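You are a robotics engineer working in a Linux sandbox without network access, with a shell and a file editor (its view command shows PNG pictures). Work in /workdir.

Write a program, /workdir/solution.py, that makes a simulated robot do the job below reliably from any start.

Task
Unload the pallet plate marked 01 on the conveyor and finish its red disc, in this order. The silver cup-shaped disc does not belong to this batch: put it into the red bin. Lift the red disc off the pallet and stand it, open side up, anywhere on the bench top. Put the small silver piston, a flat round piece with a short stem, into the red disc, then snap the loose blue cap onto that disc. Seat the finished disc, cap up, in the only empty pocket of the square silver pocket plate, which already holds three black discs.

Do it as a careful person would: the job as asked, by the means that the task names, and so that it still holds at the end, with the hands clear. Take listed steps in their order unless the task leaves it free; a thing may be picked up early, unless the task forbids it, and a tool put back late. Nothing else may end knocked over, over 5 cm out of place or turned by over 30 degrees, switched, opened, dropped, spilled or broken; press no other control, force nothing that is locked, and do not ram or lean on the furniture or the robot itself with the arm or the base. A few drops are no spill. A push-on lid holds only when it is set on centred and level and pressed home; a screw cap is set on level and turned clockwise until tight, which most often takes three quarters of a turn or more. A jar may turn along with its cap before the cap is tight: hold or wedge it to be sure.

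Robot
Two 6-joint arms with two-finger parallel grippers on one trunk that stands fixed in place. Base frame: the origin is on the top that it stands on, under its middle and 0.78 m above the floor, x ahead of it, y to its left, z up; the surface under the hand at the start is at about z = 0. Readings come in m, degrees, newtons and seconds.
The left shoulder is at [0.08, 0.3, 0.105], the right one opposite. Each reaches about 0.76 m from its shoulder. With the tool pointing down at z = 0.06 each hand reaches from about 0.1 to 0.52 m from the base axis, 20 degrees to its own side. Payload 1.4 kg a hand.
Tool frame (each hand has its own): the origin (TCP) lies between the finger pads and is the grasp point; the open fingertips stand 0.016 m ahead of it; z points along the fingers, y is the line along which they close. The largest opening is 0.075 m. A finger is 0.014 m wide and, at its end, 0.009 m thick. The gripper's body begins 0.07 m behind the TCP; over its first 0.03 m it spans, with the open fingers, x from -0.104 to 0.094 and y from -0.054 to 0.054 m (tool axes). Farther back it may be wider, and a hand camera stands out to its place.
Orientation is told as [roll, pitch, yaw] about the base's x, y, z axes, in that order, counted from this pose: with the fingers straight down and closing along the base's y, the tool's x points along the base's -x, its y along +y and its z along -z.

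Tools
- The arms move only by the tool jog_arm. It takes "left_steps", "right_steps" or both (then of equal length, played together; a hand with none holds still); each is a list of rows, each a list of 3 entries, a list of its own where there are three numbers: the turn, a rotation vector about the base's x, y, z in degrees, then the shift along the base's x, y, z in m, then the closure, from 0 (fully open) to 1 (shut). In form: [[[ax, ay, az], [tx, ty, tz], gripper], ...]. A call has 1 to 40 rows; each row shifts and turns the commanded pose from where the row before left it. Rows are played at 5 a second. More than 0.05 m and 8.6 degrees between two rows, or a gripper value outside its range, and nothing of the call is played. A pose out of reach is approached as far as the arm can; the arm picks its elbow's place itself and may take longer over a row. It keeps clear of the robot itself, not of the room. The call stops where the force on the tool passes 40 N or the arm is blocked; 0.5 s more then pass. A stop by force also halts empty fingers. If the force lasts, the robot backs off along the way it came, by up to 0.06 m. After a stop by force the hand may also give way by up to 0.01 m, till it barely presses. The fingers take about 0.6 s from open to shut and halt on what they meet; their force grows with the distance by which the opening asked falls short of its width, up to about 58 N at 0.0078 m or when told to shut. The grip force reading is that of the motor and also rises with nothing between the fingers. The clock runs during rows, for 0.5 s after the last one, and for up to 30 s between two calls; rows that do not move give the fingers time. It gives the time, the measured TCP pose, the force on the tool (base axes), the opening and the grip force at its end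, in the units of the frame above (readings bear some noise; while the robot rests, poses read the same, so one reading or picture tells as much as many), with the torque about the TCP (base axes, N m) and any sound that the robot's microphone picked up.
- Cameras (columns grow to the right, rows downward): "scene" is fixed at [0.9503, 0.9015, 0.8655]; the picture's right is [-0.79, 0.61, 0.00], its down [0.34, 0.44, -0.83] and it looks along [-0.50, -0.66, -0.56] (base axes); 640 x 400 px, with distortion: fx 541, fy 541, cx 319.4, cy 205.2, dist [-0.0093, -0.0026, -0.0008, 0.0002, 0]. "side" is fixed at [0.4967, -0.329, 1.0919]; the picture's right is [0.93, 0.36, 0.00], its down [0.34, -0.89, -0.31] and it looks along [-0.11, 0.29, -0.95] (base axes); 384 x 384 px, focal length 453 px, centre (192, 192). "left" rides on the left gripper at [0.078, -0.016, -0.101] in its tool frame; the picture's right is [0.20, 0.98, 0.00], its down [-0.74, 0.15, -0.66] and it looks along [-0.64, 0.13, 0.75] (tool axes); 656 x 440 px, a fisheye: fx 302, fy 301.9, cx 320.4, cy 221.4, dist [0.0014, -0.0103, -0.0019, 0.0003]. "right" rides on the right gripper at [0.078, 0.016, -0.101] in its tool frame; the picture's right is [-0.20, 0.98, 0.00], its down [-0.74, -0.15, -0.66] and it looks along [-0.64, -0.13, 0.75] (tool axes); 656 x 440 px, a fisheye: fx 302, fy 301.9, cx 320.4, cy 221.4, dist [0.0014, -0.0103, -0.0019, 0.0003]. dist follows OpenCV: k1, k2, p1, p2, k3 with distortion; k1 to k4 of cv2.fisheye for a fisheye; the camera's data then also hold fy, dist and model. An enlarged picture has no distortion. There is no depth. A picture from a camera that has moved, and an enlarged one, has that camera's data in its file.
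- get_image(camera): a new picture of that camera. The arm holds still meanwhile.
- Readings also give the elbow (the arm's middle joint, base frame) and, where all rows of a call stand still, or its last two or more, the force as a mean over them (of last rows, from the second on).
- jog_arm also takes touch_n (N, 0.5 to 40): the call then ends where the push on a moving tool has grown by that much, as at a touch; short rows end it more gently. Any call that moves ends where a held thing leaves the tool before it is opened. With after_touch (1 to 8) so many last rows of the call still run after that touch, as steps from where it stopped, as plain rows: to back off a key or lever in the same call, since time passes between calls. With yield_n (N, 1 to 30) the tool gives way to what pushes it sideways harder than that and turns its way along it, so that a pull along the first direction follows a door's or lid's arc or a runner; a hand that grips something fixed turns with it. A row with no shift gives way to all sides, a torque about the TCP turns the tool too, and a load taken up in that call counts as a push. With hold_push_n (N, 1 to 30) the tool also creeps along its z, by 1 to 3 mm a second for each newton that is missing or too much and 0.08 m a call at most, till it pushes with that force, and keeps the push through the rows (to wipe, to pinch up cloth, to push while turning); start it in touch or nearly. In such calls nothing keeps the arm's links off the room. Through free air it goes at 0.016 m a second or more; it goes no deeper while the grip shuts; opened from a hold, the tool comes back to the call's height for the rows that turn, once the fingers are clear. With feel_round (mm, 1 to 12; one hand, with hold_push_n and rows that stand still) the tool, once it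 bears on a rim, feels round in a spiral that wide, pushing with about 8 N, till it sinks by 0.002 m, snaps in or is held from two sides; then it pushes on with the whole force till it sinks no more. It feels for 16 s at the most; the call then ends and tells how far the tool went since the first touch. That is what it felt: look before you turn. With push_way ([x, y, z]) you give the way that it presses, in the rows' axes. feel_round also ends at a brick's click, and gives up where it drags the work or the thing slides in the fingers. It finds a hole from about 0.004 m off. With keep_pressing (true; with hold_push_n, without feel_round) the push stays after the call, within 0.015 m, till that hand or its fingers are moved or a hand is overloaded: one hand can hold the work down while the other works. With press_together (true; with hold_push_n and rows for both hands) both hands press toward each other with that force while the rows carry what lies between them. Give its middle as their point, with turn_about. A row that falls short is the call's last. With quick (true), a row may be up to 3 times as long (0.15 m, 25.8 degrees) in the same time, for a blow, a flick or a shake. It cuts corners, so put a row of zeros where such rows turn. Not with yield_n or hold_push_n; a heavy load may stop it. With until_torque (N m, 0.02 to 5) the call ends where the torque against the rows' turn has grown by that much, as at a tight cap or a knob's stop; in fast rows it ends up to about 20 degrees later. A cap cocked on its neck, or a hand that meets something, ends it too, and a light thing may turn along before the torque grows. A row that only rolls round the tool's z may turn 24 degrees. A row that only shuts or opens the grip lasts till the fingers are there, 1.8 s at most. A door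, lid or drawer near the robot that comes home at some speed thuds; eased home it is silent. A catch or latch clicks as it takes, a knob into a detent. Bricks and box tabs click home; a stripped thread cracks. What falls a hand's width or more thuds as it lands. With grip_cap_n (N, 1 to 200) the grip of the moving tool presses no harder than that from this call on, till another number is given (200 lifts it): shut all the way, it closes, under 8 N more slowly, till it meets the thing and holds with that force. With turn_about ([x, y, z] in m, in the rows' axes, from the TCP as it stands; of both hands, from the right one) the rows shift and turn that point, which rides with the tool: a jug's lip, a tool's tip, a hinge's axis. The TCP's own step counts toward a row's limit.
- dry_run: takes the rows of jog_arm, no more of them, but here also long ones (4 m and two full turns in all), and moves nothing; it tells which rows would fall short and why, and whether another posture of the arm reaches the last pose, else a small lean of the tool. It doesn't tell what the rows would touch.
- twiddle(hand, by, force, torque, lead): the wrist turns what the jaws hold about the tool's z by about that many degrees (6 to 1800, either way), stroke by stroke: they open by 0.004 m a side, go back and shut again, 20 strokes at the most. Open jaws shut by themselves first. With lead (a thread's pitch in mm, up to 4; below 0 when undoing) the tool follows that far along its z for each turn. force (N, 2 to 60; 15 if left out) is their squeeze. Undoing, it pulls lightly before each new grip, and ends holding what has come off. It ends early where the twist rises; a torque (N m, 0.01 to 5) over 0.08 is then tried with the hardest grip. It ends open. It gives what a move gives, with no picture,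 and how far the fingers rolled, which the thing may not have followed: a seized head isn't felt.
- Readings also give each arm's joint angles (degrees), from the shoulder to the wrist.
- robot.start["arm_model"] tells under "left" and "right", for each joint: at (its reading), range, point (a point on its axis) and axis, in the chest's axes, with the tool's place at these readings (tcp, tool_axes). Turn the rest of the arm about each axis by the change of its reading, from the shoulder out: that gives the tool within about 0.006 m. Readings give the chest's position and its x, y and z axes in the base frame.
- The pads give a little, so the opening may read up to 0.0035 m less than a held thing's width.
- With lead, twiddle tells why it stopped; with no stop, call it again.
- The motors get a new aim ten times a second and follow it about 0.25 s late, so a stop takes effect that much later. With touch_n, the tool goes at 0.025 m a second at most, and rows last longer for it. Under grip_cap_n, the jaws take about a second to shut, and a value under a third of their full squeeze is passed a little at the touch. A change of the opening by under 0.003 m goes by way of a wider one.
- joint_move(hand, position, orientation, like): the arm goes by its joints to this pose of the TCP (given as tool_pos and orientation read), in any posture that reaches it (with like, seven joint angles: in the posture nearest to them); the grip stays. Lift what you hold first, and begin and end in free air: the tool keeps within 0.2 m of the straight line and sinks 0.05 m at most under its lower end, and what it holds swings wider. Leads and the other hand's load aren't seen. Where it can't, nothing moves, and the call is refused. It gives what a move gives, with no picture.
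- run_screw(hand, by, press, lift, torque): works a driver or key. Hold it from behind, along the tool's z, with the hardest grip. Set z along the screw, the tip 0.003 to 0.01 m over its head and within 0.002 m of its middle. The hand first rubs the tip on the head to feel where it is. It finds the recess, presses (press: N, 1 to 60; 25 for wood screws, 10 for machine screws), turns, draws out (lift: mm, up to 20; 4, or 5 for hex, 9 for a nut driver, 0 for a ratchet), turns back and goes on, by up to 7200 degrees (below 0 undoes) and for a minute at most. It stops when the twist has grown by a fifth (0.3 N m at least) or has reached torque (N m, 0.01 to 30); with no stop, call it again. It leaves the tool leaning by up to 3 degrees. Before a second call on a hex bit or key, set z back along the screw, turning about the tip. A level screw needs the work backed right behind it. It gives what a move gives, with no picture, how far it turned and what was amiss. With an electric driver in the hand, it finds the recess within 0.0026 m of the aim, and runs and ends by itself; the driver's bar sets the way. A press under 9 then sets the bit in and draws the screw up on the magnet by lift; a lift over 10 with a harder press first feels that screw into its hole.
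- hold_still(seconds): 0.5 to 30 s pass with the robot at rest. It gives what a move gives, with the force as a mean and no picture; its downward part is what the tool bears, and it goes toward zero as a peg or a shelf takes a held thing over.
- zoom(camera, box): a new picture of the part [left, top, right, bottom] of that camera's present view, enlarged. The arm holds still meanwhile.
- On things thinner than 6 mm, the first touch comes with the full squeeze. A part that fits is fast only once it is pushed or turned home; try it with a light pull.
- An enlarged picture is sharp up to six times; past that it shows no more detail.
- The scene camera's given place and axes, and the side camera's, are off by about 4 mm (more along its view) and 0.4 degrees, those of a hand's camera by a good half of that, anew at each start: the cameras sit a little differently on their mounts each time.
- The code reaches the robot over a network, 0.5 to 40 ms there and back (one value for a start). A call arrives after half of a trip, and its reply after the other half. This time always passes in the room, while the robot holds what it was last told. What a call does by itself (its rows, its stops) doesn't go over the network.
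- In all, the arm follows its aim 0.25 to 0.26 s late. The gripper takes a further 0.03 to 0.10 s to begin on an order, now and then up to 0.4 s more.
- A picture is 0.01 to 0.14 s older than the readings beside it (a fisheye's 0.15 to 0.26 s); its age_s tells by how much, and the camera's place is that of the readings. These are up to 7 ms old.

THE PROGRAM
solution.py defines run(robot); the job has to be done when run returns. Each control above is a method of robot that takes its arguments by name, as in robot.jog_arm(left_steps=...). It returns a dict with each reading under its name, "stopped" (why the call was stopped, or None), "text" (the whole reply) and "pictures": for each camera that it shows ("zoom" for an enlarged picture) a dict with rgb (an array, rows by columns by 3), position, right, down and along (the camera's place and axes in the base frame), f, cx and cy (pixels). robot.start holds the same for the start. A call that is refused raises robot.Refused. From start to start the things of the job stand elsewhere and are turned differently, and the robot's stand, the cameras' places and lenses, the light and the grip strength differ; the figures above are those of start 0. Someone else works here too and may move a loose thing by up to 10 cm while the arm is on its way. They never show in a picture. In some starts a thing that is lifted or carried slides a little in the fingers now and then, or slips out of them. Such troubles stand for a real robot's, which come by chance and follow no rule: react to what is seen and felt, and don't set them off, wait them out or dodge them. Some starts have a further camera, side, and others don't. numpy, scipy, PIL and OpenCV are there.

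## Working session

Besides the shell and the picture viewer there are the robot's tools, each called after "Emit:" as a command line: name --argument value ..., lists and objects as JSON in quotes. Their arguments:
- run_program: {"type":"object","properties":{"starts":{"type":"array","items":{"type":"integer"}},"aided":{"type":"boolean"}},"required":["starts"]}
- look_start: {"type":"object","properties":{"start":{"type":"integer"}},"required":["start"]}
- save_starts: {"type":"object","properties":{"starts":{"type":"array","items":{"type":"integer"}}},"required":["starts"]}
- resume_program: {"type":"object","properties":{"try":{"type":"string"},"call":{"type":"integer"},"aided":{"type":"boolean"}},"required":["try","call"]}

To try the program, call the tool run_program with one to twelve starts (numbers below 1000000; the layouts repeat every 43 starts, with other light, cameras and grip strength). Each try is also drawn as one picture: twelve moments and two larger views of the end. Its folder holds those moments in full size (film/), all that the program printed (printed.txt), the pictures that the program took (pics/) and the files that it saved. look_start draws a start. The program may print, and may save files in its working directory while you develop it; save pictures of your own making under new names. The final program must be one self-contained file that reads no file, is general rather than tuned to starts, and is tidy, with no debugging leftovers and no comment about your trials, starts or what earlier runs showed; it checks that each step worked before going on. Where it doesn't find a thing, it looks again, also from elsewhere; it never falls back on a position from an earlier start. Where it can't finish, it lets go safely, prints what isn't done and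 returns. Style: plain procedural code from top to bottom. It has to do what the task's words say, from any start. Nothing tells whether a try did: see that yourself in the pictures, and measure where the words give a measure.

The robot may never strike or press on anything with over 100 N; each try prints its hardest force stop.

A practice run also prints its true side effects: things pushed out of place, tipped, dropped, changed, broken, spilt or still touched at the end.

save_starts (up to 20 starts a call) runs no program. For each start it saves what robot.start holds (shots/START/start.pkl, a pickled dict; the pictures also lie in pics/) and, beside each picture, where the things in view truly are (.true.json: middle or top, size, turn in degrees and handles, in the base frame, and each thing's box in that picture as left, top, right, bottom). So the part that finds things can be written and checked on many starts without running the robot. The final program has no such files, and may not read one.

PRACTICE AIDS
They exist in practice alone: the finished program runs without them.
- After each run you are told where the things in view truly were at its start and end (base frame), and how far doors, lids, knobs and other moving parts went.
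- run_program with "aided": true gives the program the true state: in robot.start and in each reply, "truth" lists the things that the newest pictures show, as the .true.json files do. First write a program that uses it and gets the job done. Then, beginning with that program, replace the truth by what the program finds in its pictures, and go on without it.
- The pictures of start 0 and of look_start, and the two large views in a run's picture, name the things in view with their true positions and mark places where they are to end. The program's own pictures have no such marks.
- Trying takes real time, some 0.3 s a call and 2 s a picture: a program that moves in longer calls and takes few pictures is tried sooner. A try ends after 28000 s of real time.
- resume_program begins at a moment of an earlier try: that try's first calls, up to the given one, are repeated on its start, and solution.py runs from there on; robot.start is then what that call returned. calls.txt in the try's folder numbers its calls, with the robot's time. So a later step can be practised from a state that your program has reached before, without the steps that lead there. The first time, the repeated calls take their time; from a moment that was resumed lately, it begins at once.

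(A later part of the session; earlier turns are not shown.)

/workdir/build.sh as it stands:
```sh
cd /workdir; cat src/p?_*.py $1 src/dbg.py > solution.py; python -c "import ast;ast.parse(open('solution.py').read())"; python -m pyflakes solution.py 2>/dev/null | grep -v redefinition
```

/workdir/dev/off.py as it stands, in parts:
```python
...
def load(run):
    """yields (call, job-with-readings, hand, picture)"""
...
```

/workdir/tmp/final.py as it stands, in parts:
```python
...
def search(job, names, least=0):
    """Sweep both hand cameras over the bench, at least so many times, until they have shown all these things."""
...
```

```bash
cd /workdir && cat > tmp/snd.py <<'E'
import pickle,sys,glob,re
run=sorted(glob.glob('/workdir/runs/'+sys.argv[1]+'*'))[0]
L,EX=pickle.load(open(run+'/log.pkl','rb'))
for n,(name,k,r) in enumerate(L):
    t=r.get('text','')
    m=[l for l in t.split('\n') if re.search('sound|snap|click|thud|heard',l)]
    if m: print(n,name,{x:y for x,y in k.items() if 'steps' not in x},m)
E
python tmp/snd.py 060_start148; echo; python tmp/snd.py 060_start153; echo;  python tmp/snd.py 060_start149; grep -h "cap sunk" runs/05[3-9]*/out.txt | awk '{print $4,$5}' | sort -n | tr '\n' ';'; echo; cat src/p6_hand.py
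```

```text
147 jog_arm {} ['heard: thud']

33 jog_arm {} ['heard: thud']
260 jog_arm {'hold_push_n': 8, 'push_way': [0, 0, -1]} ['heard: snap']

38 jog_arm {} ['heard: thud']
214 jog_arm {'hold_push_n': 15, 'push_way': [0, 0, -1]} ['heard: snap']
1.0 False;1.568 False;1.716 False;1.761 False;2.979 False;3.007 False;3.699 False;4.516 False;4.543 True;4.749 True;4.881 False;4.907 False;4.989 False;5.116 True;5.296 True;5.406 False;5.48 False;5.61 False;5.712 True;5.768 False;6.365 False;6.378 False;6.39 False;6.544 False;6.727 True;6.884 False;6.91 False;7.229 False;7.315 True;7.452 True;


# ----------------------------------------------------------------- handling

def gripping(job):
    """Whether the thing that was taken is still between the fingers: they are neither shut nor running free."""
    if job.held and (opening(job, job.held.hand) < 0.003 or job.readings[job.held.hand + "_finger_force"] < 1):
        say('LOST', job.held.name, opening(job, job.held.hand))
        print("Slipped from the fingers:", job.held.name)
        job.places.pop(job.held.name, None)
        job.held = None
    return job.held is not None


def spans(job, hand, grip):
    """Whether a hand's fingers stand as far apart as the part is wide."""
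    return abs(opening(job, hand) - grip.width + 0.0012) < 0.0035


def holding(job):
    """Whether the thing that was taken is still held squarely, by its full width."""
    return gripping(job) and spans(job, job.held.hand, job.held.grip)


def held_pose(job):
    pos, axes = pose(job, job.held.hand)
    return pos + axes @ job.held.foot, axes @ job.held.axis


def reach_round(job, plan, name, grip):
    """Take the open fingers down round a thing, measuring it again on the way; returns its foot, or None."""
    hand, axes, foot = plan.hand, plan.axes[0], job.places[name]
    top = 0.04 if name in job.tipped else MM * SHAPES[name].height
    if foot[2] > HOVER:
        closer = measure(job, hand, name, foot, reach=6, depth=0.03)
        foot = foot if closer is None else closer
        return foot if settle(job, hand, tcp_over(foot, axes, grip.tips), axes, 0.002) else None
    if plan.risk > SOME_RISK and name not in job.tipped:
        ease(job, hand, tcp_over(foot, axes, 0.07) - 0.008 * facing(axes), axes)
        measure(job, hand, name, foot)
        foot = job.places[name]
        settle(job, hand, tcp_over(foot, axes, 0.065), axes)
    if not ease(job, hand, tcp_over(foot, axes, top + 0.014), axes):
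        return None
    seen = (measure_tipped if name in job.tipped else measure)(job, hand, name, foot)
    foot = job.places[name]
    # A hand that leans far forward has to reach under something, and gains room by a grip short of a disc's middle.
    short = 0.0045 * facing(axes) * (plan.tilt > 40 and grip.feel is None)
    if seen is None and plan.risk < MOST_RISK or not settle(job, hand, tcp_over(foot - short, axes, top + 0.004), axes):
        return None
    if grip.feel is None:
        lower(job, hand, top + 0.004 - grip.tips, force=8, step=0.004, clear=0.012)
        return foot if (pose(job, hand)[0] - tcp_over(foot, axes, grip.tips))[2] < 0.007 else None
    if lower(job, hand, top + 0.011 - grip.feel, clear=top - grip.feel):
        foot = foot * FLAT + (pose(job, hand)[0] - tcp_over(STILL, axes, grip.feel))[2] * UP
        say('touch at', foot[2] * 1e3)
        if foot[2] > 0.009:
            return None
        settle(job, hand, tcp_over(foot, axes, grip.tips), axes, 0.0006)
    return foot


def shut_on(job, hand, name, foot, grip, tilt):
    """Shut the fingers on a thing that stands at foot; they open again if it is not between them."""
    squeeze(job, hand, 0, grip_cap_n=grip.force)
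    pos, axes = pose(job, hand)
    job.held = SimpleNamespace(name=name, hand=hand, grip=grip, tilt=tilt, foot=(foot - pos) @ axes * [1, 0, 1], axis=UP @ axes)
    say('gripped', name, opening(job, hand), job.held.foot)
    if not spans(job, hand, grip):
        job.held = None
        squeeze(job, hand, grip.opening)


def take(job, plan, name, grip):
    """Pick up a thing that was just measured, and hover with it; tells whether it is in the hand."""
    hand, axes = plan.hand, plan.axes[0]
    hover = hover_over(job.places[name], axes)
    set_opening(job, hand, grip.opening)
    if not travel(job, hand, hover, axes):
        shun(job, hand, job.places[name], axes, 3)
        return False
    foot = reach_round(job, plan, name, grip)
    if foot is None:
        say('BUMP', name)
        shun(job, hand, job.places[name], axes)
    else:
        shut_on(job, hand, name.replace(" on the pallet", ""), foot, grip, plan.tilt)
    raise_by(job, hand, 0.015 if hover[2] > PALLET_SEAT else 0.03)
    move(job, hand, hover, axes, step=0.015)
    if job.held:
        del job.places[name]
        job.sighted.pop(name, None)
        if not gripping(job):
            # What slips out this early may have dropped straight back.
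            job.places[name] = foot
            sight(job, hand, name, axes)
    return holding(job)


def measure_held(job, view, least=0.75):
    """Update how the thing sits in the fingers, between which it may have slid or swung, if the view shows it clearly."""
    held, best = job.held, None
    for swing in (0, -9, 9, -18, 18):
        turn = rotation([0, np.radians(swing), 0])
        guess = view.tool_pos + view.tool_axes @ (GRIP_POINT + turn @ (held.foot - GRIP_POINT))
        sighting = locate(view, held.name, guess, view.tool_axes @ turn @ held.axis, reach=6, depth=0.03, give=3)
        if not best or sighting.fit > best.fit + 0.1:
            best = sighting
        if best.fit > 0.8:
            break
    show(view, 'held ' + held.name, best, guess, held.name)
    if best.fit > least:
        held.foot, held.axis = (best.foot - view.tool_pos) @ view.tool_axes, best.axis @ view.tool_axes


def carry_to(job, foot, axis=UP, tolerance=0.001):
    """Bring the held thing's foot to this place, with its axis as given."""
    axes = pose(job, job.held.hand)[1]
    now = axes @ job.held.axis
    axes = rotation(unit(np.cross(now, axis)) * np.arccos(min(1, now @ axis))) @ axes
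    return settle(job, job.held.hand, foot - axes @ job.held.foot, axes, tolerance)


def tipped_axis(job):
    """The held thing's axis when it is tipped to go in, its near edge low."""
    angle = np.radians(job.held.grip.tipping)
    return np.cos(angle) * UP - np.sin(angle) * facing(pose(job, job.held.hand)[1])


def line_up(job, seat, gap, tolerance, looks=3, axis=UP):
    """Bring the held thing's foot to the foot of seat plus the vector gap; tells whether seat is still there."""
    for _ in range(looks):
        if not carry_to(job, job.places[seat] + gap, axis, tolerance) and holding(job):
            say('BUMP', seat)
            shun(job, job.held.hand, job.places[seat], pose(job, job.held.hand)[1])
            return False
        if not holding(job):
            return False
        view = close_view(job, job.held.hand, job.places[seat] + gap / 2 + 0.006 * UP, 0.032 + gap[2] / 2)
        measure_held(job, view, 0.75 if gap[2] > 0.034 else 0.85)
        if measure_in(job, view, seat, job.places[seat]) is None:
            return False
        foot, now = held_pose(job)
        say('line up', foot - job.places[seat], 'lean', lean(now))
        if apart(foot, job.places[seat] + gap) < tolerance and np.linalg.norm(now - axis) < np.radians(2):
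            break
    return True


def bring(job, seat):
    """Carry the held thing to its seat, which may have been moved meanwhile, and hover over it."""
    held = job.held
    for _ in range(4):
        if seat not in job.places and not search(job, [seat]):
            return False
        stop = job.places[seat] + held.grip.over * UP, CLEARED[seat] + 0.015
        plan = choose(job, {held.hand: [stop]}, held.grip, [held.tilt], held.hand)
        if not plan or not holding(job):
            return False
        before, axes = job.places[seat], tool_axes(bearing(facing(plan.axes[0])), held.tilt)
        if sight(job, held.hand, seat, axes) and apart(job.places[seat], before) < 0.025:
            return holding(job)
    return False


def press(job, hand, force, **options):
    """Push straight down with this force."""
    return play(job, {hand: [(STILL, STILL)] * 10}, hold_push_n=force, push_way=[0, 0, -1], **options)


def release(job, gap=0.006):
    """Open the fingers by gap a side and draw them straight up, clear of the thing."""
    hand, grip = job.held.hand, job.held.grip
    job.held = None
    squeeze(job, hand, grip.width + 2 * gap)
    raise_by(job, hand, 0.035)


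def back_out(job, hand):
    """Go up from the bench to the height at which the hands travel."""
    pos, axes = pose(job, hand)
    if pos[2] < HOVER - 0.01:
        move(job, hand, hover_over(pos * FLAT, axes), axes, step=0.015)


def touch_down(job, partners, level):
    """Lower the held thing onto a free place of the bench, handy for partners; returns the place, or None if it is not down."""
    hand = job.held.hand
    back_out(job, hand)
    for look in (True, False):
        spot, axes = work_spot(job, hand, job.held.tilt, partners)
        say('spot', spot)
        if spot is None or not travel(job, hand, hover_over(spot, axes), axes) or not gripping(job):
            return None
        if look:
            wide_view(job, hand)
    if level:
        measure_held(job, close_view(job, hand, held_pose(job)[0] + 0.01 * UP, 0.04))
    carry_to(job, spot + 0.012 * UP, tolerance=0.003)
    lower(job, hand, 0.026, clear=0.009)
    say('set down', held_pose(job)[0])
    if held_pose(job)[0][2] < 0.015:
        return spot
    shun(job, hand, spot, axes, 3)
    raise_by(job, hand, 0.02)
    return None


def put_down(job, partners, level=True):
    """Set the held thing on the bench; tells whether it is seen standing there."""
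    hand, name = job.held.hand, job.held.name
    for _ in range(3):
        spot = touch_down(job, partners, level) if gripping(job) else None
        if spot is not None:
            release(job, 0.008)
            job.places[name] = spot
            standing = measure(job, hand, name, spot) is not None
            back_out(job, hand)
            return standing
    return False


def onto_bench(job, name, partners):
    """Find a disc and, unless it stands on the bench already, set it there; tells whether it does in the end."""
    plan = find(job, name, DISC_GRIP)
    if plan and job.places[name][2] < OFF_BENCH:
        return True
    return plan and take(job, plan, name, DISC_GRIP) and put_down(job, partners)


def turn_over(job, name):
    """Give a tipped disc a turn that lets it drop onto its base or its side; one that no hand gets at is given up."""
    plan = choose_turn(job, name)
    if plan and sight(job, plan.hand, name, plan.axes[0]) and name in job.tipped:
        plan = choose_turn(job, name)
        say('turn', plan and (plan.hand, plan.tilt, plan.end, bearing(facing(plan.axes[0])), plan.cost))
        if plan and take(job, plan, name, DISC_GRIP):
            held = job.held
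            middle = held.foot + 0.018 * held.axis
            held.tilt, held.axis = plan.end, UP @ tool_axes(0, plan.end)
            held.foot = middle - 0.024 * held.axis
            del job.tipped[name]
            put_down(job, ["pocket"], level=False)
    if not plan:
        give_up(job, name)


def fetch(job, name, grip, seat, tilts=ALL_TILTS):
    """Pick up a thing so that it can go on to seat, by way of a free place where that is safer; tells whether it is held."""
    for last in (False, True):
        plan = find(job, name, grip, onward=[(job.places[seat] + grip.over * UP, CLEARED[seat] + 0.015)], tilts=tilts)
        if plan and (last or plan.risk < SOME_RISK and plan.cost < MOST_RISK):
            return take(job, plan, name, grip)
        plan = name in job.places and find(job, name, grip)
        if not plan or not take(job, plan, name, grip) or not put_down(job, [seat]):
            return False
    return False
```

```bash
cd /workdir && cat > tmp/tr.py <<'E'
import pickle,sys,glob,re
run=sorted(glob.glob('/workdir/runs/'+sys.argv[1]+'*'))[0]
L,EX=pickle.load(open(run+'/log.pkl','rb'))
for n in map(int,sys.argv[2:]):
    r=L[n][2]
    print(n,L[n][0],[t for t in r.get('truth',[]) if 'cap' in str(t)])
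E
python tmp/tr.py 060_start148 130 135 161 166 196 205;  python tmp/tr.py 060_start149 208 217; python - <<'E'
import cv2,numpy as np
P='/workdir/runs/060_start148/pics/'
ims=[cv2.imread(P+f)[::-1,::-1] for f in ['099_zoom.png','120_zoom.png','122_zoom.png','157_zoom.png','162_zoom.png','222_zoom.png']]
print([i.shape for i in ims])
E
grep -n "cap" src/p2_see.py src/p0_head.py | cut -c1-220
```

```text
130 zoom [{'name': 'cap', 'centre': [0.25, -0.199, 0.004], 'size': [0.04, 0.04, 0.008], 'yaw': 0.0, 'tilt': 0, 'foot_top_z': [0.0, 0.008]}, {'name': 'cap', 'centre': [0.413, -0.006, 0.031], 'size': [0.04, 0.04, 0.008], 'yaw': 0.0, 'tilt': 0, 'foot_top_z': [0.027, 0.035]}]
135 zoom [{'name': 'cap', 'centre': [0.25, -0.199, 0.004], 'size': [0.04, 0.04, 0.008], 'yaw': 0.0, 'tilt': 0, 'foot_top_z': [0.0, 0.008]}, {'name': 'cap', 'centre': [0.413, -0.006, 0.031], 'size': [0.04, 0.04, 0.008], 'yaw': 0.0, 'tilt': 0, 'foot_top_z': [0.027, 0.035]}]
161 zoom [{'name': 'cap', 'centre': [0.24, -0.142, 0.004], 'size': [0.04, 0.04, 0.008], 'yaw': 13.0, 'tilt': 0, 'foot_top_z': [0.0, 0.008]}, {'name': 'cap', 'centre': [0.413, -0.006, 0.031], 'size': [0.04, 0.04, 0.008], 'yaw': 0.0, 'tilt': 0, 'foot_top_z': [0.027, 0.035]}]
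166 zoom [{'name': 'cap', 'centre': [0.24, -0.142, 0.004], 'size': [0.04, 0.04, 0.008], 'yaw': 13.0, 'tilt': 0, 'foot_top_z': [0.0, 0.008]}, {'name': 'cap', 'centre': [0.413, -0.006, 0.031], 'size': [0.04, 0.04, 0.008], 'yaw': 0.0, 'tilt': 0, 'foot_top_z': [0.027, 0.035]}]
196 zoom [{'name': 'cap', 'centre': [0.225, -0.011, 0.025], 'size': [0.04, 0.04, 0.008], 'yaw': 30.0, 'tilt': 0, 'foot_top_z': [0.021, 0.029]}, {'name': 'cap', 'centre': [0.413, -0.006, 0.031], 'size': [0.04, 0.04, 0.008], 'yaw': 0.0, 'tilt': 0, 'foot_top_z': [0.027, 0.035]}]
205 zoom [{'name': 'cap', 'centre': [0.225, -0.01, 0.025], 'size': [0.04, 0.04, 0.008], 'yaw': 30.0, 'tilt': 0, 'foot_top_z': [0.021, 0.029]}, {'name': 'cap', 'centre': [0.413, -0.006, 0.031], 'size': [0.04, 0.04, 0.008], 'yaw': 0.0, 'tilt': 0, 'foot_top_z': [0.027, 0.035]}]
208 jog_arm [{'name': 'cap', 'centre': [0.423, 0.156, 0.025], 'size': [0.04, 0.04, 0.008], 'yaw': 59.0, 'tilt': 0, 'foot_top_z': [0.021, 0.029]}, {'name': 'cap', 'centre': [0.279, 0.073, 0.031], 'size': [0.04, 0.04, 0.008], 'yaw': 0.0, 'tilt': 0, 'foot_top_z': [0.027, 0.035]}]
217 zoom [{'name': 'cap', 'centre': [0.424, 0.156, 0.025], 'size': [0.04, 0.04, 0.008], 'yaw': 59.0, 'tilt': 0, 'foot_top_z': [0.021, 0.029]}, {'name': 'cap', 'centre': [0.279, 0.073, 0.031], 'size': [0.04, 0.04, 0.008], 'yaw': 0.0, 'tilt': 0, 'foot_top_z': [0.027, 0.035]}]
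[(656, 656, 3), (656, 656, 3), (656, 656, 3), (656, 656, 3), (656, 656, 3), (656, 656, 3)]
src/p2_see.py:77:    """Whether the end of a disc that its axis points to is its base: a plain face, with no bore and no blue cap."""
src/p2_see.py:233:    "cap": round_shape(20, 8, 0, [(19.95, 4.2, -80, 80, 0, BLUE), (19, 7, 100, 260, 1, BLUE)]),
src/p0_head.py:69:CLEARED = {"piston": 0.021, "cap": 0.028, "bin": 0.06, "pocket": 0.06, "red disc": 0.045, "covered disc": 0.045,
```

```bash
cd /workdir && sed -n 190,210p runs/060_start148/calls.txt | cut -c1-170; sed -n 240,250p runs/060_start148/calls.txt | cut -c1-170; python tmp/snd.py 060_start148; cat runs/060_start148/printed.txt | tail -5; grep -n "GRIP *=" src/p0_head.py; cat src/dbg.py | head -80
```

```text
190 256.5 s jog_arm
191 256.5 s zoom
192 259.5 s jog_arm
193 262.0 s jog_arm
194 263.8 s jog_arm
195 265.7 s jog_arm
196 265.8 s zoom
197 270.7 s jog_arm
198 272.1 s jog_arm
199 273.0 s jog_arm
200 273.9 s jog_arm
201 277.4 s jog_arm
202 279.9 s jog_arm
203 281.2 s jog_arm
204 283.2 s jog_arm
205 283.2 s zoom
206 285.5 s jog_arm
207 286.5 s jog_arm
208 288.6 s jog_arm
209 291.8 s jog_arm
210 293.5 s jog_arm
240 356.0 s jog_arm
241 358.7 s jog_arm
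242 361.2 s jog_arm
243 362.8 s jog_arm
244 364.7 s jog_arm
245 366.2 s jog_arm
246 367.4 s dry_run
247 368.3 s jog_arm
248 368.3 s get_image
249 368.5 s zoom
250 370.5 s dry_run
147 jog_arm {} ['heard: thud']
Trying again: snap the loose cap onto the red disc
Trying again: snap the loose cap onto the red disc
Trying again: snap the loose cap onto the red disc
Not done: snap the loose cap onto the red disc
Not done: seat the finished disc in the empty pocket
60:DISC_GRIP = SimpleNamespace(width=0.04, opening=0.062, tips=0.011, feel=None, force=25, over=0, tipping=0, draw=0)
61:PISTON_GRIP = SimpleNamespace(width=0.0074, opening=0.017, tips=0.0075, feel=0.006, force=50, over=0.02, tipping=21, draw=0.025)
62:CAP_GRIP = SimpleNamespace(width=0.04, opening=0.056, tips=0.002, feel=0.0, force=15, over=0.021, tipping=0, draw=0)
63:FINISHED_GRIP = SimpleNamespace(width=0.04, opening=0.056, tips=0.013, feel=None, force=25, over=0.004, tipping=12, draw=0.01)


# ---- dev only
import pickle as _pk, time as _time
class _Log:
    def __init__(s,robot): s.r=robot; s.L=[('start',{},_strip(robot.start))]; s.Refused=robot.Refused; s.start=robot.start; s.truth={}; s.note(robot.start)
    def note(s,r):
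        for t in r.get('truth') or []:
            s.truth.setdefault(t['name'],[]).append((len(s.L)-1,t))
    def __getattr__(s,n):
        def f(**k):
            t0=_time.time(); r=getattr(s.r,n)(**k); s.L.append((n,k,dict(_strip(r),real=_time.time()-t0))); s.note(r)
            ex=[l for l in (r.get('text') or '').split('\n') if l and not l.startswith(('left_','right_','chest','time_s','left joints','right joints'))] if n not in('zoom','get_image') else []
            ex=[l for l in ex if not l.startswith('stops so far')]
            if ex and "every row is in reach" not in ex[0]: say('      #',' | '.join(ex)[:260])
            return r
        return f
def _strip(r):
    r=dict(r)
    if r.get('pictures'): r['pictures']={c:{k:v for k,v in p.items() if k!='rgb'} for c,p in r['pictures'].items()}
    return r
_RB=[None]; _EX=[]
def say(*a):
    a=[np.round(x*1e3,1).tolist() if isinstance(x,np.ndarray) else round(float(x),3) if isinstance(x,(float,np.floating)) else x for x in a]
    print(len(_RB[0].L)-1 if _RB[0] else 0,*a,file=open('out.txt','a'))
def keep(tag,**k): _EX.append((len(_RB[0].L)-1,tag,k))
_run=run
def run(robot):
    rb=_RB[0]=_Log(robot); t=_time.time(); c=_time.process_time()
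    try: _run(rb)
    finally:
        say('real',_time.time()-t,'cpu',_time.process_time()-c); _pk.dump((rb.L,_EX),open('log.pkl','wb'))
def _near(name,foot):
    key={'finished':'disc','tipped':'disc','covered':'disc','seated':'disc','red':'disc','silver':'disc','pocket':'silver plate second pocket'}.get(name.split()[0],name); best=None
    L=_RB[0].truth.get(key,[]); L=[t for c,t in L if c==L[-1][0]]
    for t in L:
        p=np.array(t.get('centre',t.get('top')))*1.0
        if 'foot_top_z' in t: p[2]=t['foot_top_z'][0]
        if best is None or np.linalg.norm(p-foot)<np.linalg.norm(best[0]-foot): best=(p,t.get('tilt'))
    return best
def show(view,tag,s,guess,name=None):
    name=name or tag; b=_near(name,s.foot); name=tag if tag in SHAPES else name
    say('   fit',view.hand[0],tag,s.fit,s.foot,'ax',np.degrees(s.axis[:2]).round(1).tolist(),'d',s.foot-guess,*(['err',np.round((s.foot-b[0])*1e3).astype(int).tolist(),b[1]] if b else []))
    keep('fit',name=name,label=tag,fit=s.fit,px=outline(view,SHAPES[name].edges,s.foot,s.axis)[0],guess=(guess-view.eye)@view.axes,foot=(s.foot-view.eye)@view.axes,axis=s.axis@view.axes,up=UP@view.axes,usable=np.packbits(view.usable))
def tru(*names):
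    r=_RB[0].L[-1][2].get('truth') or []
    say('   TRUE',[(t['name'],t['centre'],t['tilt']) for t in r if t['name'] in names and t['centre'][2]<.1 and not(t['name']=='disc' and t['size'][2]<.024)])
```

```bash
cd /workdir && cat > solution.py <<'E'
import numpy as np
def run(robot):
    r = robot.start
    print(r["right_tool_pos"], r["right_orientation"])
    def go(p, c, n=8, **k):
        nonlocal r
        d = (np.array(p) - r["right_tool_pos"]) / n
        r = robot.jog_arm(right_steps=[[[0,0,0], d.tolist(), c]] * n + [[[0,0,0],[0,0,0],c]]*3, **k)
        print(r["right_tool_pos"], r["right_gripper_width"], r["right_force"], r["stopped"], [l for l in r["text"].split("\n") if "heard" in l])
    def show():
        z = robot.get_image(camera="right")
        print([(t["name"], t["centre"], t["yaw"], t["tilt"]) for t in z["truth"] if t["name"] in ("cap","disc","piston")])
    o = 1 - 0.056/0.075
    go([0.2266,-0.0012,0.07], o)
    go([0.2266,-0.0012,0.0465], o)
    show()
    go(r["right_tool_pos"], 1.0, grip_cap_n=15)
    show()
    p = np.array(r["right_tool_pos"])
    go(p + [0,0,0.035], 1.0)
    show()
    robot.zoom(camera="right", box=[200,100,460,360])
E
```

```text
(no output)
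```

Emit:
resume_program --try "060_start148" --call 204 --aided true

```text
start 148: the program ran to its end; ended at 297 s after 8 calls; force stops 0; side effects: cap tipped; disc pallet is still touched; picture: runs/061_start148/film.png
truly, at the start (base frame, m): disc middle [0.564, -0.065, 0.161], turned 0.0 degrees; rejects bin middle [0.37, -0.338, 0.025], turned 55.0 degrees; disc middle [0.564, 0.061, 0.161], turned 0.0 degrees; work bench top [0.225, 0.35, 0.0], turned 0.0 degrees; piston middle [0.223, 0.121, 0.008], turned 115.0 degrees; silver plate second pocket top [0.347, -0.006, 0.008], turned 0.0 degrees; conveyor stop button middle [0.432, 0.349, 0.06], slid to -0.0 (shut 0.0, open 0.004); emergency stop middle [0.49, 0.349, 0.081], slid to 0.0 (shut 0.0, open 0.008); conveyor start button middle [0.432, 0.388, 0.06], slid to -0.0 (shut 0.0, open 0.004); belt speed dial middle [0.441, 0.435, 0.064], turned to 0.0 degrees (shut -45.0, open 45.0); cap middle [0.25, -0.199, 0.004], turned 0.0 degrees; destination switch middle [0.443, 0.503, 0.064], turned to -45.0 degrees (shut -45.0, open 45.0); main switch middle [0.496, 0.503, 0.064], turned to 90.0 degrees (shut 0.0, open 90.0); parts scale middle [0.588, -0.4, 0.009], turned 0.0 degrees; disc middle [0.413, -0.072, 0.019], turned 0.0 degrees; disc middle [0.347, -0.072, 0.019], turned 0.0 degrees
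truly, at the end (base frame, m): disc middle [0.358, -0.333, 0.016], turned -44.0 degrees; rejects bin middle [0.37, -0.338, 0.025], turned 55.0 degrees; disc middle [0.238, -0.018, 0.045], turned 16.0 degrees; work bench top [0.225, 0.35, 0.0], turned 0.0 degrees; piston middle [0.237, -0.018, 0.045], turned 107.0 degrees; silver plate second pocket top [0.347, -0.006, 0.008], turned 0.0 degrees; cap middle [0.192, -0.06, 0.004], turned -95.0 degrees; disc middle [0.347, -0.072, 0.019], turned 0.0 degrees; pocket plate middle [0.38, -0.039, 0.008], turned 0.0 degrees; cap middle [0.413, -0.006, 0.031], turned 0.0 degrees; disc middle [0.413, -0.006, 0.019], turned 0.0 degrees; disc tray middle [0.265, 0.5, 0.008], turned 0.0 degrees; disc middle [0.413, -0.072, 0.019], turned 0.0 degrees; belt speed dial middle [0.441, 0.435, 0.064], turned to 0.0 degrees (shut -45.0, open 45.0); conveyor start button middle [0.432, 0.388, 0.06], slid to -0.0 (shut 0.0, open 0.004); destination switch middle [0.443, 0.503, 0.064], turned to -45.0 degrees (shut -45.0, open 45.0)
truly, parts that move: conveyor stop button slides from 0 (shut) to 4 (open) mm: -0 at the start, -0 to -0 on the way, -0 at the end; emergency stop slides from 0 (shut) to 8 (open) mm: 0 at the start, 0 to 0 on the way, 0 at the end; conveyor start button slides from 0 (shut) to 4 (open) mm: -0 at the start, -0 to -0 on the way, -0 at the end; belt speed dial turns from -45 (shut) to 45 (open) degrees: 0 at the start, 0 to 0 on the way, 0 at the end; destination switch turns from -45 (shut) to 45 (open) degrees: -45 at the start, -45 to -45 on the way, -45 at the end; main switch turns from 0 (shut) to 90 (open) degrees: 90 at the start, 90 to 90 on the way, 90 at the end; pallet gate slides from 0 (shut) to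 24 (open) mm: 0 at the start, 0 to 0 on the way, 0 at the end; measure button slides from 0 (shut) to 4 (open) mm: -0 at the start, -0 to -0 on the way, -0 at the end
[0.23, 0.0004, 0.0717] [-3.2, -15.7, 67.7]
[0.2271, 0.0, 0.0713] 0.0564 [1.1, 3.2, 0.7] None []
[0.2258, -0.0015, 0.0477] 0.0564 [0.0, -1.5, 2.2] None []
[('disc', [0.358, -0.333, 0.016], -44.0, 0), ('disc', [0.235, -0.019, 0.013], 20.0, 0), ('piston', [0.236, -0.019, 0.013], 110.0, 0), ('cap', [0.192, -0.06, 0.004], -95.0, 180), ('disc', [0.347, -0.072, 0.019], 0.0, 0), ('cap', [0.413, -0.006, 0.031], 0.0, 0), ('disc', [0.413, -0.006, 0.019], 0.0, 0), ('disc', [0.413, -0.072, 0.019], 0.0, 0)]
[0.226, -0.001, 0.0469] 0.0039 [-1.8, -3.0, -1.0] None []
[('disc', [0.358, -0.333, 0.016], -44.0, 0), ('disc', [0.238, -0.019, 0.013], 16.0, 0), ('piston', [0.238, -0.019, 0.013], 107.0, 0), ('cap', [0.192, -0.06, 0.004], -95.0, 180), ('disc', [0.347, -0.072, 0.019], 0.0, 0), ('cap', [0.413, -0.006, 0.031], 0.0, 0), ('disc', [0.413, -0.006, 0.019], 0.0, 0), ('disc', [0.413, -0.072, 0.019], 0.0, 0)]
[0.2264, -0.0005, 0.08] 0.0039 [0.2, 0.2, -2.0] None []
[('disc', [0.358, -0.333, 0.016], -44.0, 0), ('disc', [0.238, -0.018, 0.045], 16.0, 2), ('piston', [0.237, -0.018, 0.045], 107.0, 2), ('cap', [0.192, -0.06, 0.004], -95.0, 180), ('disc', [0.347, -0.072, 0.019], 0.0, 0), ('cap', [0.413, -0.006, 0.031], 0.0, 0), ('disc', [0.413, -0.006, 0.019], 0.0, 0), ('disc', [0.413, -0.072, 0.019], 0.0, 0)]
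```

```bash
cd /workdir && cat > tmp/tr2.py <<'E'
import pickle,sys,glob,re
import numpy as np
run=sorted(glob.glob('/workdir/runs/'+sys.argv[1]+'*'))[0]
L,EX=pickle.load(open(run+'/log.pkl','rb'))
last=None
for n in range(int(sys.argv[2]),len(L)):
    T=L[n][2].get('truth') or []
    caps=[t for t in T if t['name']=='cap' and 0.02<t['centre'][2]<0.03]
    if not caps: continue
    c=caps[0]
    ds=[t for t in T if t['name']=='disc' and np.linalg.norm(np.subtract(t['centre'],c['centre']))<.02]
    if not ds: continue
    d=ds[0]; s=(c['centre'],d['centre'],c['yaw'],d['yaw'],c['yaw']-d['yaw'],c['tilt'],c['foot_top_z'])
    if s!=last: print(n,s)
    last=s
E
python tmp/tr2.py 060_start148 185; echo; python tmp/tr2.py 060_start149 185; python - <<'E'
import pickle
L,EX=pickle.load(open('/workdir/runs/060_start148/log.pkl','rb'))
for n,(name,k,r) in enumerate(L):
    if 'hold_push_n' in k and n>190: print(n,k['hold_push_n'],r['right_force'],r['right_tool_pos'], r['stopped'])
E
```

```text
192 ([0.225, -0.012, 0.027], [0.225, -0.011, 0.013], 30.0, 17.0, 13.0, 7, [0.02, 0.035])
193 ([0.225, -0.011, 0.025], [0.225, -0.011, 0.012], 30.0, 16.0, 14.0, 0, [0.021, 0.029])
194 ([0.225, -0.011, 0.025], [0.225, -0.011, 0.013], 30.0, 16.0, 14.0, 0, [0.021, 0.029])
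201 ([0.225, -0.011, 0.025], [0.225, -0.011, 0.012], 30.0, 16.0, 14.0, 0, [0.021, 0.029])
202 ([0.225, -0.01, 0.025], [0.225, -0.01, 0.012], 30.0, 16.0, 14.0, 0, [0.021, 0.029])
204 ([0.225, -0.01, 0.025], [0.225, -0.01, 0.013], 30.0, 16.0, 14.0, 0, [0.021, 0.029])
209 ([0.225, -0.009, 0.025], [0.225, -0.009, 0.013], 30.0, 16.0, 14.0, 0, [0.021, 0.029])
215 ([0.225, -0.008, 0.025], [0.225, -0.008, 0.013], 30.0, 16.0, 14.0, 0, [0.021, 0.029])
221 ([0.225, -0.008, 0.025], [0.225, -0.008, 0.012], 30.0, 16.0, 14.0, 0, [0.021, 0.029])
222 ([0.226, -0.008, 0.025], [0.226, -0.008, 0.012], 30.0, 16.0, 14.0, 0, [0.021, 0.029])
224 ([0.226, -0.008, 0.025], [0.226, -0.008, 0.013], 30.0, 16.0, 14.0, 0, [0.021, 0.029])
228 ([0.225, -0.006, 0.025], [0.225, -0.006, 0.013], 29.0, 16.0, 13.0, 0, [0.021, 0.029])
234 ([0.226, -0.006, 0.025], [0.226, -0.006, 0.013], 29.0, 16.0, 13.0, 0, [0.021, 0.029])
241 ([0.226, -0.006, 0.025], [0.226, -0.006, 0.012], 29.0, 16.0, 13.0, 0, [0.021, 0.029])
242 ([0.227, -0.005, 0.025], [0.226, -0.005, 0.012], 29.0, 16.0, 13.0, 0, [0.02, 0.029])
243 ([0.227, -0.004, 0.025], [0.227, -0.004, 0.012], 29.0, 16.0, 13.0, 0, [0.021, 0.029])
244 ([0.227, -0.004, 0.025], [0.227, -0.004, 0.013], 29.0, 16.0, 13.0, 0, [0.021, 0.029])
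254 ([0.227, -0.004, 0.025], [0.227, -0.004, 0.012], 29.0, 16.0, 13.0, 0, [0.021, 0.029])
255 ([0.227, -0.003, 0.025], [0.227, -0.003, 0.012], 29.0, 16.0, 13.0, 0, [0.021, 0.029])
256 ([0.228, -0.003, 0.025], [0.227, -0.003, 0.012], 29.0, 16.0, 13.0, 0, [0.021, 0.029])
257 ([0.227, -0.003, 0.025], [0.227, -0.003, 0.013], 29.0, 16.0, 13.0, 0, [0.021, 0.029])
261 ([0.227, -0.002, 0.025], [0.227, -0.002, 0.013], 29.0, 16.0, 13.0, 0, [0.021, 0.029])
274 ([0.227, -0.002, 0.025], [0.227, -0.002, 0.012], 29.0, 16.0, 13.0, 0, [0.021, 0.029])
275 ([0.228, -0.001, 0.025], [0.228, -0.001, 0.012], 29.0, 16.0, 13.0, 0, [0.021, 0.029])
277 ([0.228, -0.001, 0.025], [0.228, -0.001, 0.013], 29.0, 16.0, 13.0, 0, [0.021, 0.029])
288 ([0.228, 0.0, 0.025], [0.228, 0.0, 0.013], 29.0, 16.0, 13.0, 0, [0.021, 0.029])
294 ([0.228, 0.0, 0.025], [0.228, 0.0, 0.012], 29.0, 16.0, 13.0, 0, [0.021, 0.029])
295 ([0.229, 0.001, 0.025], [0.229, 0.001, 0.012], 29.0, 16.0, 13.0, 0, [0.02, 0.029])
297 ([0.229, 0.001, 0.025], [0.229, 0.001, 0.013], 29.0, 16.0, 13.0, 0, [0.021, 0.029])
308 ([0.229, 0.001, 0.025], [0.229, 0.001, 0.012], 29.0, 16.0, 13.0, 0, [0.021, 0.029])
309 ([0.23, 0.002, 0.025], [0.23, 0.002, 0.012], 29.0, 16.0, 13.0, 0, [0.021, 0.029])
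311 ([0.23, 0.002, 0.025], [0.23, 0.002, 0.013], 29.0, 16.0, 13.0, 0, [0.021, 0.029])
316 ([0.229, 0.003, 0.025], [0.229, 0.003, 0.013], 29.0, 15.0, 14.0, 0, [0.021, 0.029])
322 ([0.231, 0.004, 0.025], [0.231, 0.004, 0.013], 29.0, 16.0, 13.0, 0, [0.021, 0.029])
328 ([0.231, 0.004, 0.025], [0.231, 0.004, 0.012], 29.0, 16.0, 13.0, 0, [0.021, 0.029])
329 ([0.231, 0.005, 0.025], [0.231, 0.005, 0.012], 29.0, 16.0, 13.0, 0, [0.021, 0.029])
331 ([0.231, 0.005, 0.025], [0.231, 0.005, 0.013], 29.0, 16.0, 13.0, 0, [0.021, 0.029])
335 ([0.231, 0.007, 0.025], [0.231, 0.007, 0.013], 29.0, 15.0, 14.0, 0, [0.021, 0.029])
348 ([0.232, 0.007, 0.025], [0.231, 0.007, 0.012], 29.0, 16.0, 13.0, 0, [0.021, 0.029])
349 ([0.232, 0.008, 0.025], [0.232, 0.008, 0.012], 29.0, 16.0, 13.0, 0, [0.02, 0.029])
350 ([0.232, 0.009, 0.025], [0.232, 0.009, 0.012], 29.0, 16.0, 13.0, 0, [0.02, 0.029])
351 ([0.232, 0.009, 0.025], [0.232, 0.009, 0.013], 29.0, 16.0, 13.0, 0, [0.021, 0.029])
363 ([0.232, 0.009, 0.025], [0.232, 0.009, 0.012], 29.0, 16.0, 13.0, 0, [0.021, 0.029])
364 ([0.233, 0.01, 0.025], [0.233, 0.01, 0.012], 29.0, 16.0, 13.0, 0, [0.021, 0.029])
366 ([0.233, 0.01, 0.025], [0.233, 0.01, 0.013], 29.0, 16.0, 13.0, 0, [0.021, 0.029])
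370 ([0.233, 0.011, 0.025], [0.233, 0.011, 0.013], 29.0, 15.0, 14.0, 0, [0.021, 0.029])
376 ([0.232, 0.011, 0.025], [0.232, 0.011, 0.013], 29.0, 15.0, 14.0, 0, [0.021, 0.029])
383 ([0.232, 0.011, 0.025], [0.232, 0.011, 0.012], 29.0, 15.0, 14.0, 0, [0.021, 0.029])
384 ([0.233, 0.011, 0.025], [0.233, 0.011, 0.012], 28.0, 15.0, 13.0, 0, [0.021, 0.029])
385 ([0.233, 0.012, 0.025], [0.233, 0.012, 0.012], 28.0, 15.0, 13.0, 0, [0.021, 0.029])
386 ([0.233, 0.012, 0.025], [0.233, 0.012, 0.013], 28.0, 15.0, 13.0, 0, [0.021, 0.029])
398 ([0.234, 0.013, 0.025], [0.234, 0.013, 0.013], 28.0, 15.0, 13.0, 0, [0.021, 0.029])
404 ([0.234, 0.013, 0.025], [0.234, 0.013, 0.012], 28.0, 15.0, 13.0, 0, [0.021, 0.029])
405 ([0.234, 0.014, 0.025], [0.234, 0.014, 0.012], 28.0, 15.0, 13.0, 0, [0.02, 0.029])
406 ([0.235, 0.014, 0.025], [0.235, 0.014, 0.012], 28.0, 15.0, 13.0, 0, [0.021, 0.029])
407 ([0.235, 0.014, 0.025], [0.235, 0.014, 0.013], 28.0, 15.0, 13.0, 0, [0.021, 0.029])
419 ([0.235, 0.014, 0.025], [0.235, 0.014, 0.012], 28.0, 15.0, 13.0, 0, [0.021, 0.029])
420 ([0.235, 0.015, 0.025], [0.235, 0.015, 0.012], 28.0, 15.0, 13.0, 0, [0.021, 0.029])
422 ([0.235, 0.015, 0.025], [0.235, 0.015, 0.013], 28.0, 15.0, 13.0, 0, [0.021, 0.029])
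427 ([0.235, 0.016, 0.025], [0.235, 0.016, 0.013], 28.0, 15.0, 13.0, 0, [0.021, 0.029])
433 ([0.237, 0.018, 0.026], [0.237, 0.018, 0.013], 28.0, 15.0, 13.0, 0, [0.022, 0.03])
434 ([0.237, 0.018, 0.025], [0.237, 0.018, 0.013], 28.0, 15.0, 13.0, 0, [0.021, 0.029])
441 ([0.238, 0.019, 0.025], [0.238, 0.019, 0.012], 28.0, 15.0, 13.0, 0, [0.021, 0.029])
443 ([0.238, 0.019, 0.025], [0.238, 0.019, 0.013], 28.0, 15.0, 13.0, 0, [0.021, 0.029])
447 ([0.238, 0.02, 0.025], [0.238, 0.02, 0.013], 28.0, 15.0, 13.0, 0, [0.021, 0.029])
453 ([0.237, 0.02, 0.025], [0.237, 0.02, 0.013], 28.0, 15.0, 13.0, 0, [0.021, 0.029])
459 ([0.238, 0.02, 0.025], [0.238, 0.02, 0.012], 28.0, 15.0, 13.0, 0, [0.021, 0.029])
460 ([0.238, 0.021, 0.025], [0.238, 0.021, 0.012], 28.0, 15.0, 13.0, 0, [0.02, 0.029])
461 ([0.238, 0.022, 0.025], [0.238, 0.022, 0.012], 28.0, 15.0, 13.0, 0, [0.02, 0.029])
462 ([0.238, 0.022, 0.025], [0.238, 0.022, 0.013], 28.0, 15.0, 13.0, 0, [0.021, 0.029])

206 ([0.421, 0.154, 0.027], [0.422, 0.154, 0.013], 60.0, 29.0, 31.0, 1, [0.022, 0.031])
207 ([0.421, 0.154, 0.025], [0.422, 0.154, 0.012], 60.0, 28.0, 32.0, 2, [0.02, 0.03])
208 ([0.423, 0.156, 0.025], [0.424, 0.156, 0.013], 59.0, 28.0, 31.0, 0, [0.021, 0.029])
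213 ([0.423, 0.156, 0.025], [0.424, 0.156, 0.012], 59.0, 28.0, 31.0, 0, [0.021, 0.029])
214 ([0.424, 0.156, 0.025], [0.424, 0.156, 0.012], 59.0, 28.0, 31.0, 0, [0.021, 0.029])
216 ([0.424, 0.156, 0.025], [0.424, 0.156, 0.013], 59.0, 28.0, 31.0, 0, [0.021, 0.029])
237 ([0.425, 0.155, 0.026], [0.425, 0.155, 0.013], 59.0, 28.0, 31.0, 0, [0.022, 0.03])
193 8 [1.9, -0.8, 10.9] [0.2264, -0.0016, 0.0438] None
202 15 [0.1, -0.5, 16.7] [0.2298, 0.0031, 0.0502] None
222 20 [-0.1, -1.2, 20.3] [0.2271, 0.0052, 0.0498] None
242 30 [-0.9, -2.4, 27.4] [0.2275, 0.007, 0.0441] None
255 15 [-0.4, -0.4, 17.7] [0.2327, 0.011, 0.0504] None
275 20 [-1.8, -2.0, 19.5] [0.2318, 0.0125, 0.0502] None
295 30 [-2.0, -2.9, 30.9] [0.231, 0.0124, 0.0439] None
309 15 [-1.7, -3.5, 16.6] [0.2341, 0.0143, 0.0504] None
329 20 [-0.4, -1.2, 21.4] [0.2348, 0.0203, 0.0499] None
349 30 [-1.1, -4.9, 28.1] [0.234, 0.0196, 0.0439] None
364 15 [0.7, -0.5, 16.3] [0.2374, 0.023, 0.0505] None
384 20 [-0.9, -0.3, 20.1] [0.2359, 0.0253, 0.0501] None
405 30 [-1.6, -3.1, 30.1] [0.2337, 0.0242, 0.0441] None
420 15 [-1.7, -1.5, 14.8] [0.2409, 0.0283, 0.0506] None
441 20 [-2.1, -0.4, 20.8] [0.2401, 0.0327, 0.0501] None
460 30 [-1.7, -4.0, 28.5] [0.2392, 0.0334, 0.044] None
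```

```bash
cd /workdir && for d in runs/0[3-6]*; do f=$d/out.txt; [ -f $f ] || continue; s=$(grep -E "cap sunk|pressed (True|False)" $f | awk '{printf "%s", ($2=="cap"?"c":"p") substr($NF,1,1) " "}'); echo "$s| $d"; done > tmp/sn.txt; cut -d'|' -f1 tmp/sn.txt | sort | uniq -c | sort -rn; grep "pF" tmp/sn.txt | cut -c1-120
```

```text
    117 cF pT 
     40 
     32 cT 
      1 cF pF pF pF pF pF pF pF pF pF pF pF pF pF pF pF 
      1 cF 
cF pF pF pF pF pF pF pF pF pF pF pF pF pF pF pF | runs/060_start148
```

```bash
cd /workdir && sh build.sh; wc -l solution.py
```

```text
1869 solution.py
```

Emit:
run_program --starts '[148]' --aided true

```text
start 148: the program ran to its end; ended at 308 s after 218 calls; force stops 0; side effects: none; picture: runs/062_start148/film.png
truly, at the start (base frame, m): disc middle [0.564, -0.065, 0.161], turned 0.0 degrees; rejects bin middle [0.37, -0.338, 0.025], turned 55.0 degrees; disc middle [0.564, 0.061, 0.161], turned 0.0 degrees; work bench top [0.225, 0.35, 0.0], turned 0.0 degrees; piston middle [0.223, 0.121, 0.008], turned 115.0 degrees; silver plate second pocket top [0.347, -0.006, 0.008], turned 0.0 degrees; conveyor stop button middle [0.432, 0.349, 0.06], slid to -0.0 (shut 0.0, open 0.004); emergency stop middle [0.49, 0.349, 0.081], slid to 0.0 (shut 0.0, open 0.008); conveyor start button middle [0.432, 0.388, 0.06], slid to -0.0 (shut 0.0, open 0.004); belt speed dial middle [0.441, 0.435, 0.064], turned to 0.0 degrees (shut -45.0, open 45.0); cap middle [0.25, -0.199, 0.004], turned 0.0 degrees; destination switch middle [0.443, 0.503, 0.064], turned to -45.0 degrees (shut -45.0, open 45.0); main switch middle [0.496, 0.503, 0.064], turned to 90.0 degrees (shut 0.0, open 90.0); parts scale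 middle [0.588, -0.4, 0.009], turned 0.0 degrees; disc middle [0.413, -0.072, 0.019], turned 0.0 degrees; disc middle [0.347, -0.072, 0.019], turned 0.0 degrees
truly, at the end (base frame, m): disc middle [0.362, -0.322, 0.016], turned -84.0 degrees; rejects bin middle [0.37, -0.338, 0.025], turned 55.0 degrees; disc middle [0.345, -0.008, 0.021], turned 5.0 degrees; work bench top [0.225, 0.35, 0.0], turned 0.0 degrees; piston middle [0.345, -0.008, 0.021], turned 93.0 degrees; silver plate second pocket top [0.346, -0.007, 0.008], turned 0.0 degrees; disc tray middle [0.265, 0.5, 0.008], turned 0.0 degrees; belt speed dial middle [0.441, 0.435, 0.064], turned to 0.0 degrees (shut -45.0, open 45.0); conveyor start button middle [0.432, 0.388, 0.06], slid to -0.0 (shut 0.0, open 0.004); destination switch middle [0.443, 0.503, 0.064], turned to -45.0 degrees (shut -45.0, open 45.0); conveyor stop button middle [0.432, 0.349, 0.06], slid to -0.0 (shut 0.0, open 0.004); pallet gate middle [0.471, 0.6, 0.135], slid to 0.0 (shut 0.0, open 0.024); emergency stop middle [0.49, 0.349, 0.081], slid to 0.0 (shut 0.0, open 0.008); main switch middle [0.496, 0.503, 0.064], turned to 90.0 degrees (shut 0.0, open 90.0); parts scale middle [0.588, -0.4, 0.009], turned 0.0 degrees; disc middle [0.347, -0.073, 0.019], turned 0.0 degrees
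truly, parts that move: conveyor stop button slides from 0 (shut) to 4 (open) mm: -0 at the start, -0 to -0 on the way, -0 at the end; emergency stop slides from 0 (shut) to 8 (open) mm: 0 at the start, 0 to 0 on the way, 0 at the end; conveyor start button slides from 0 (shut) to 4 (open) mm: -0 at the start, -0 to -0 on the way, -0 at the end; belt speed dial turns from -45 (shut) to 45 (open) degrees: 0 at the start, 0 to 0 on the way, 0 at the end; destination switch turns from -45 (shut) to 45 (open) degrees: -45 at the start, -45 to -45 on the way, -45 at the end; main switch turns from 0 (shut) to 90 (open) degrees: 90 at the start, 90 to 90 on the way, 90 at the end; pallet gate slides from 0 (shut) to 24 (open) mm: 0 at the start, 0 to 0 on the way, 0 at the end; measure button slides from 0 (shut) to 4 (open) mm: -0 at the start, -0 to -0 on the way, -0 at the end
```

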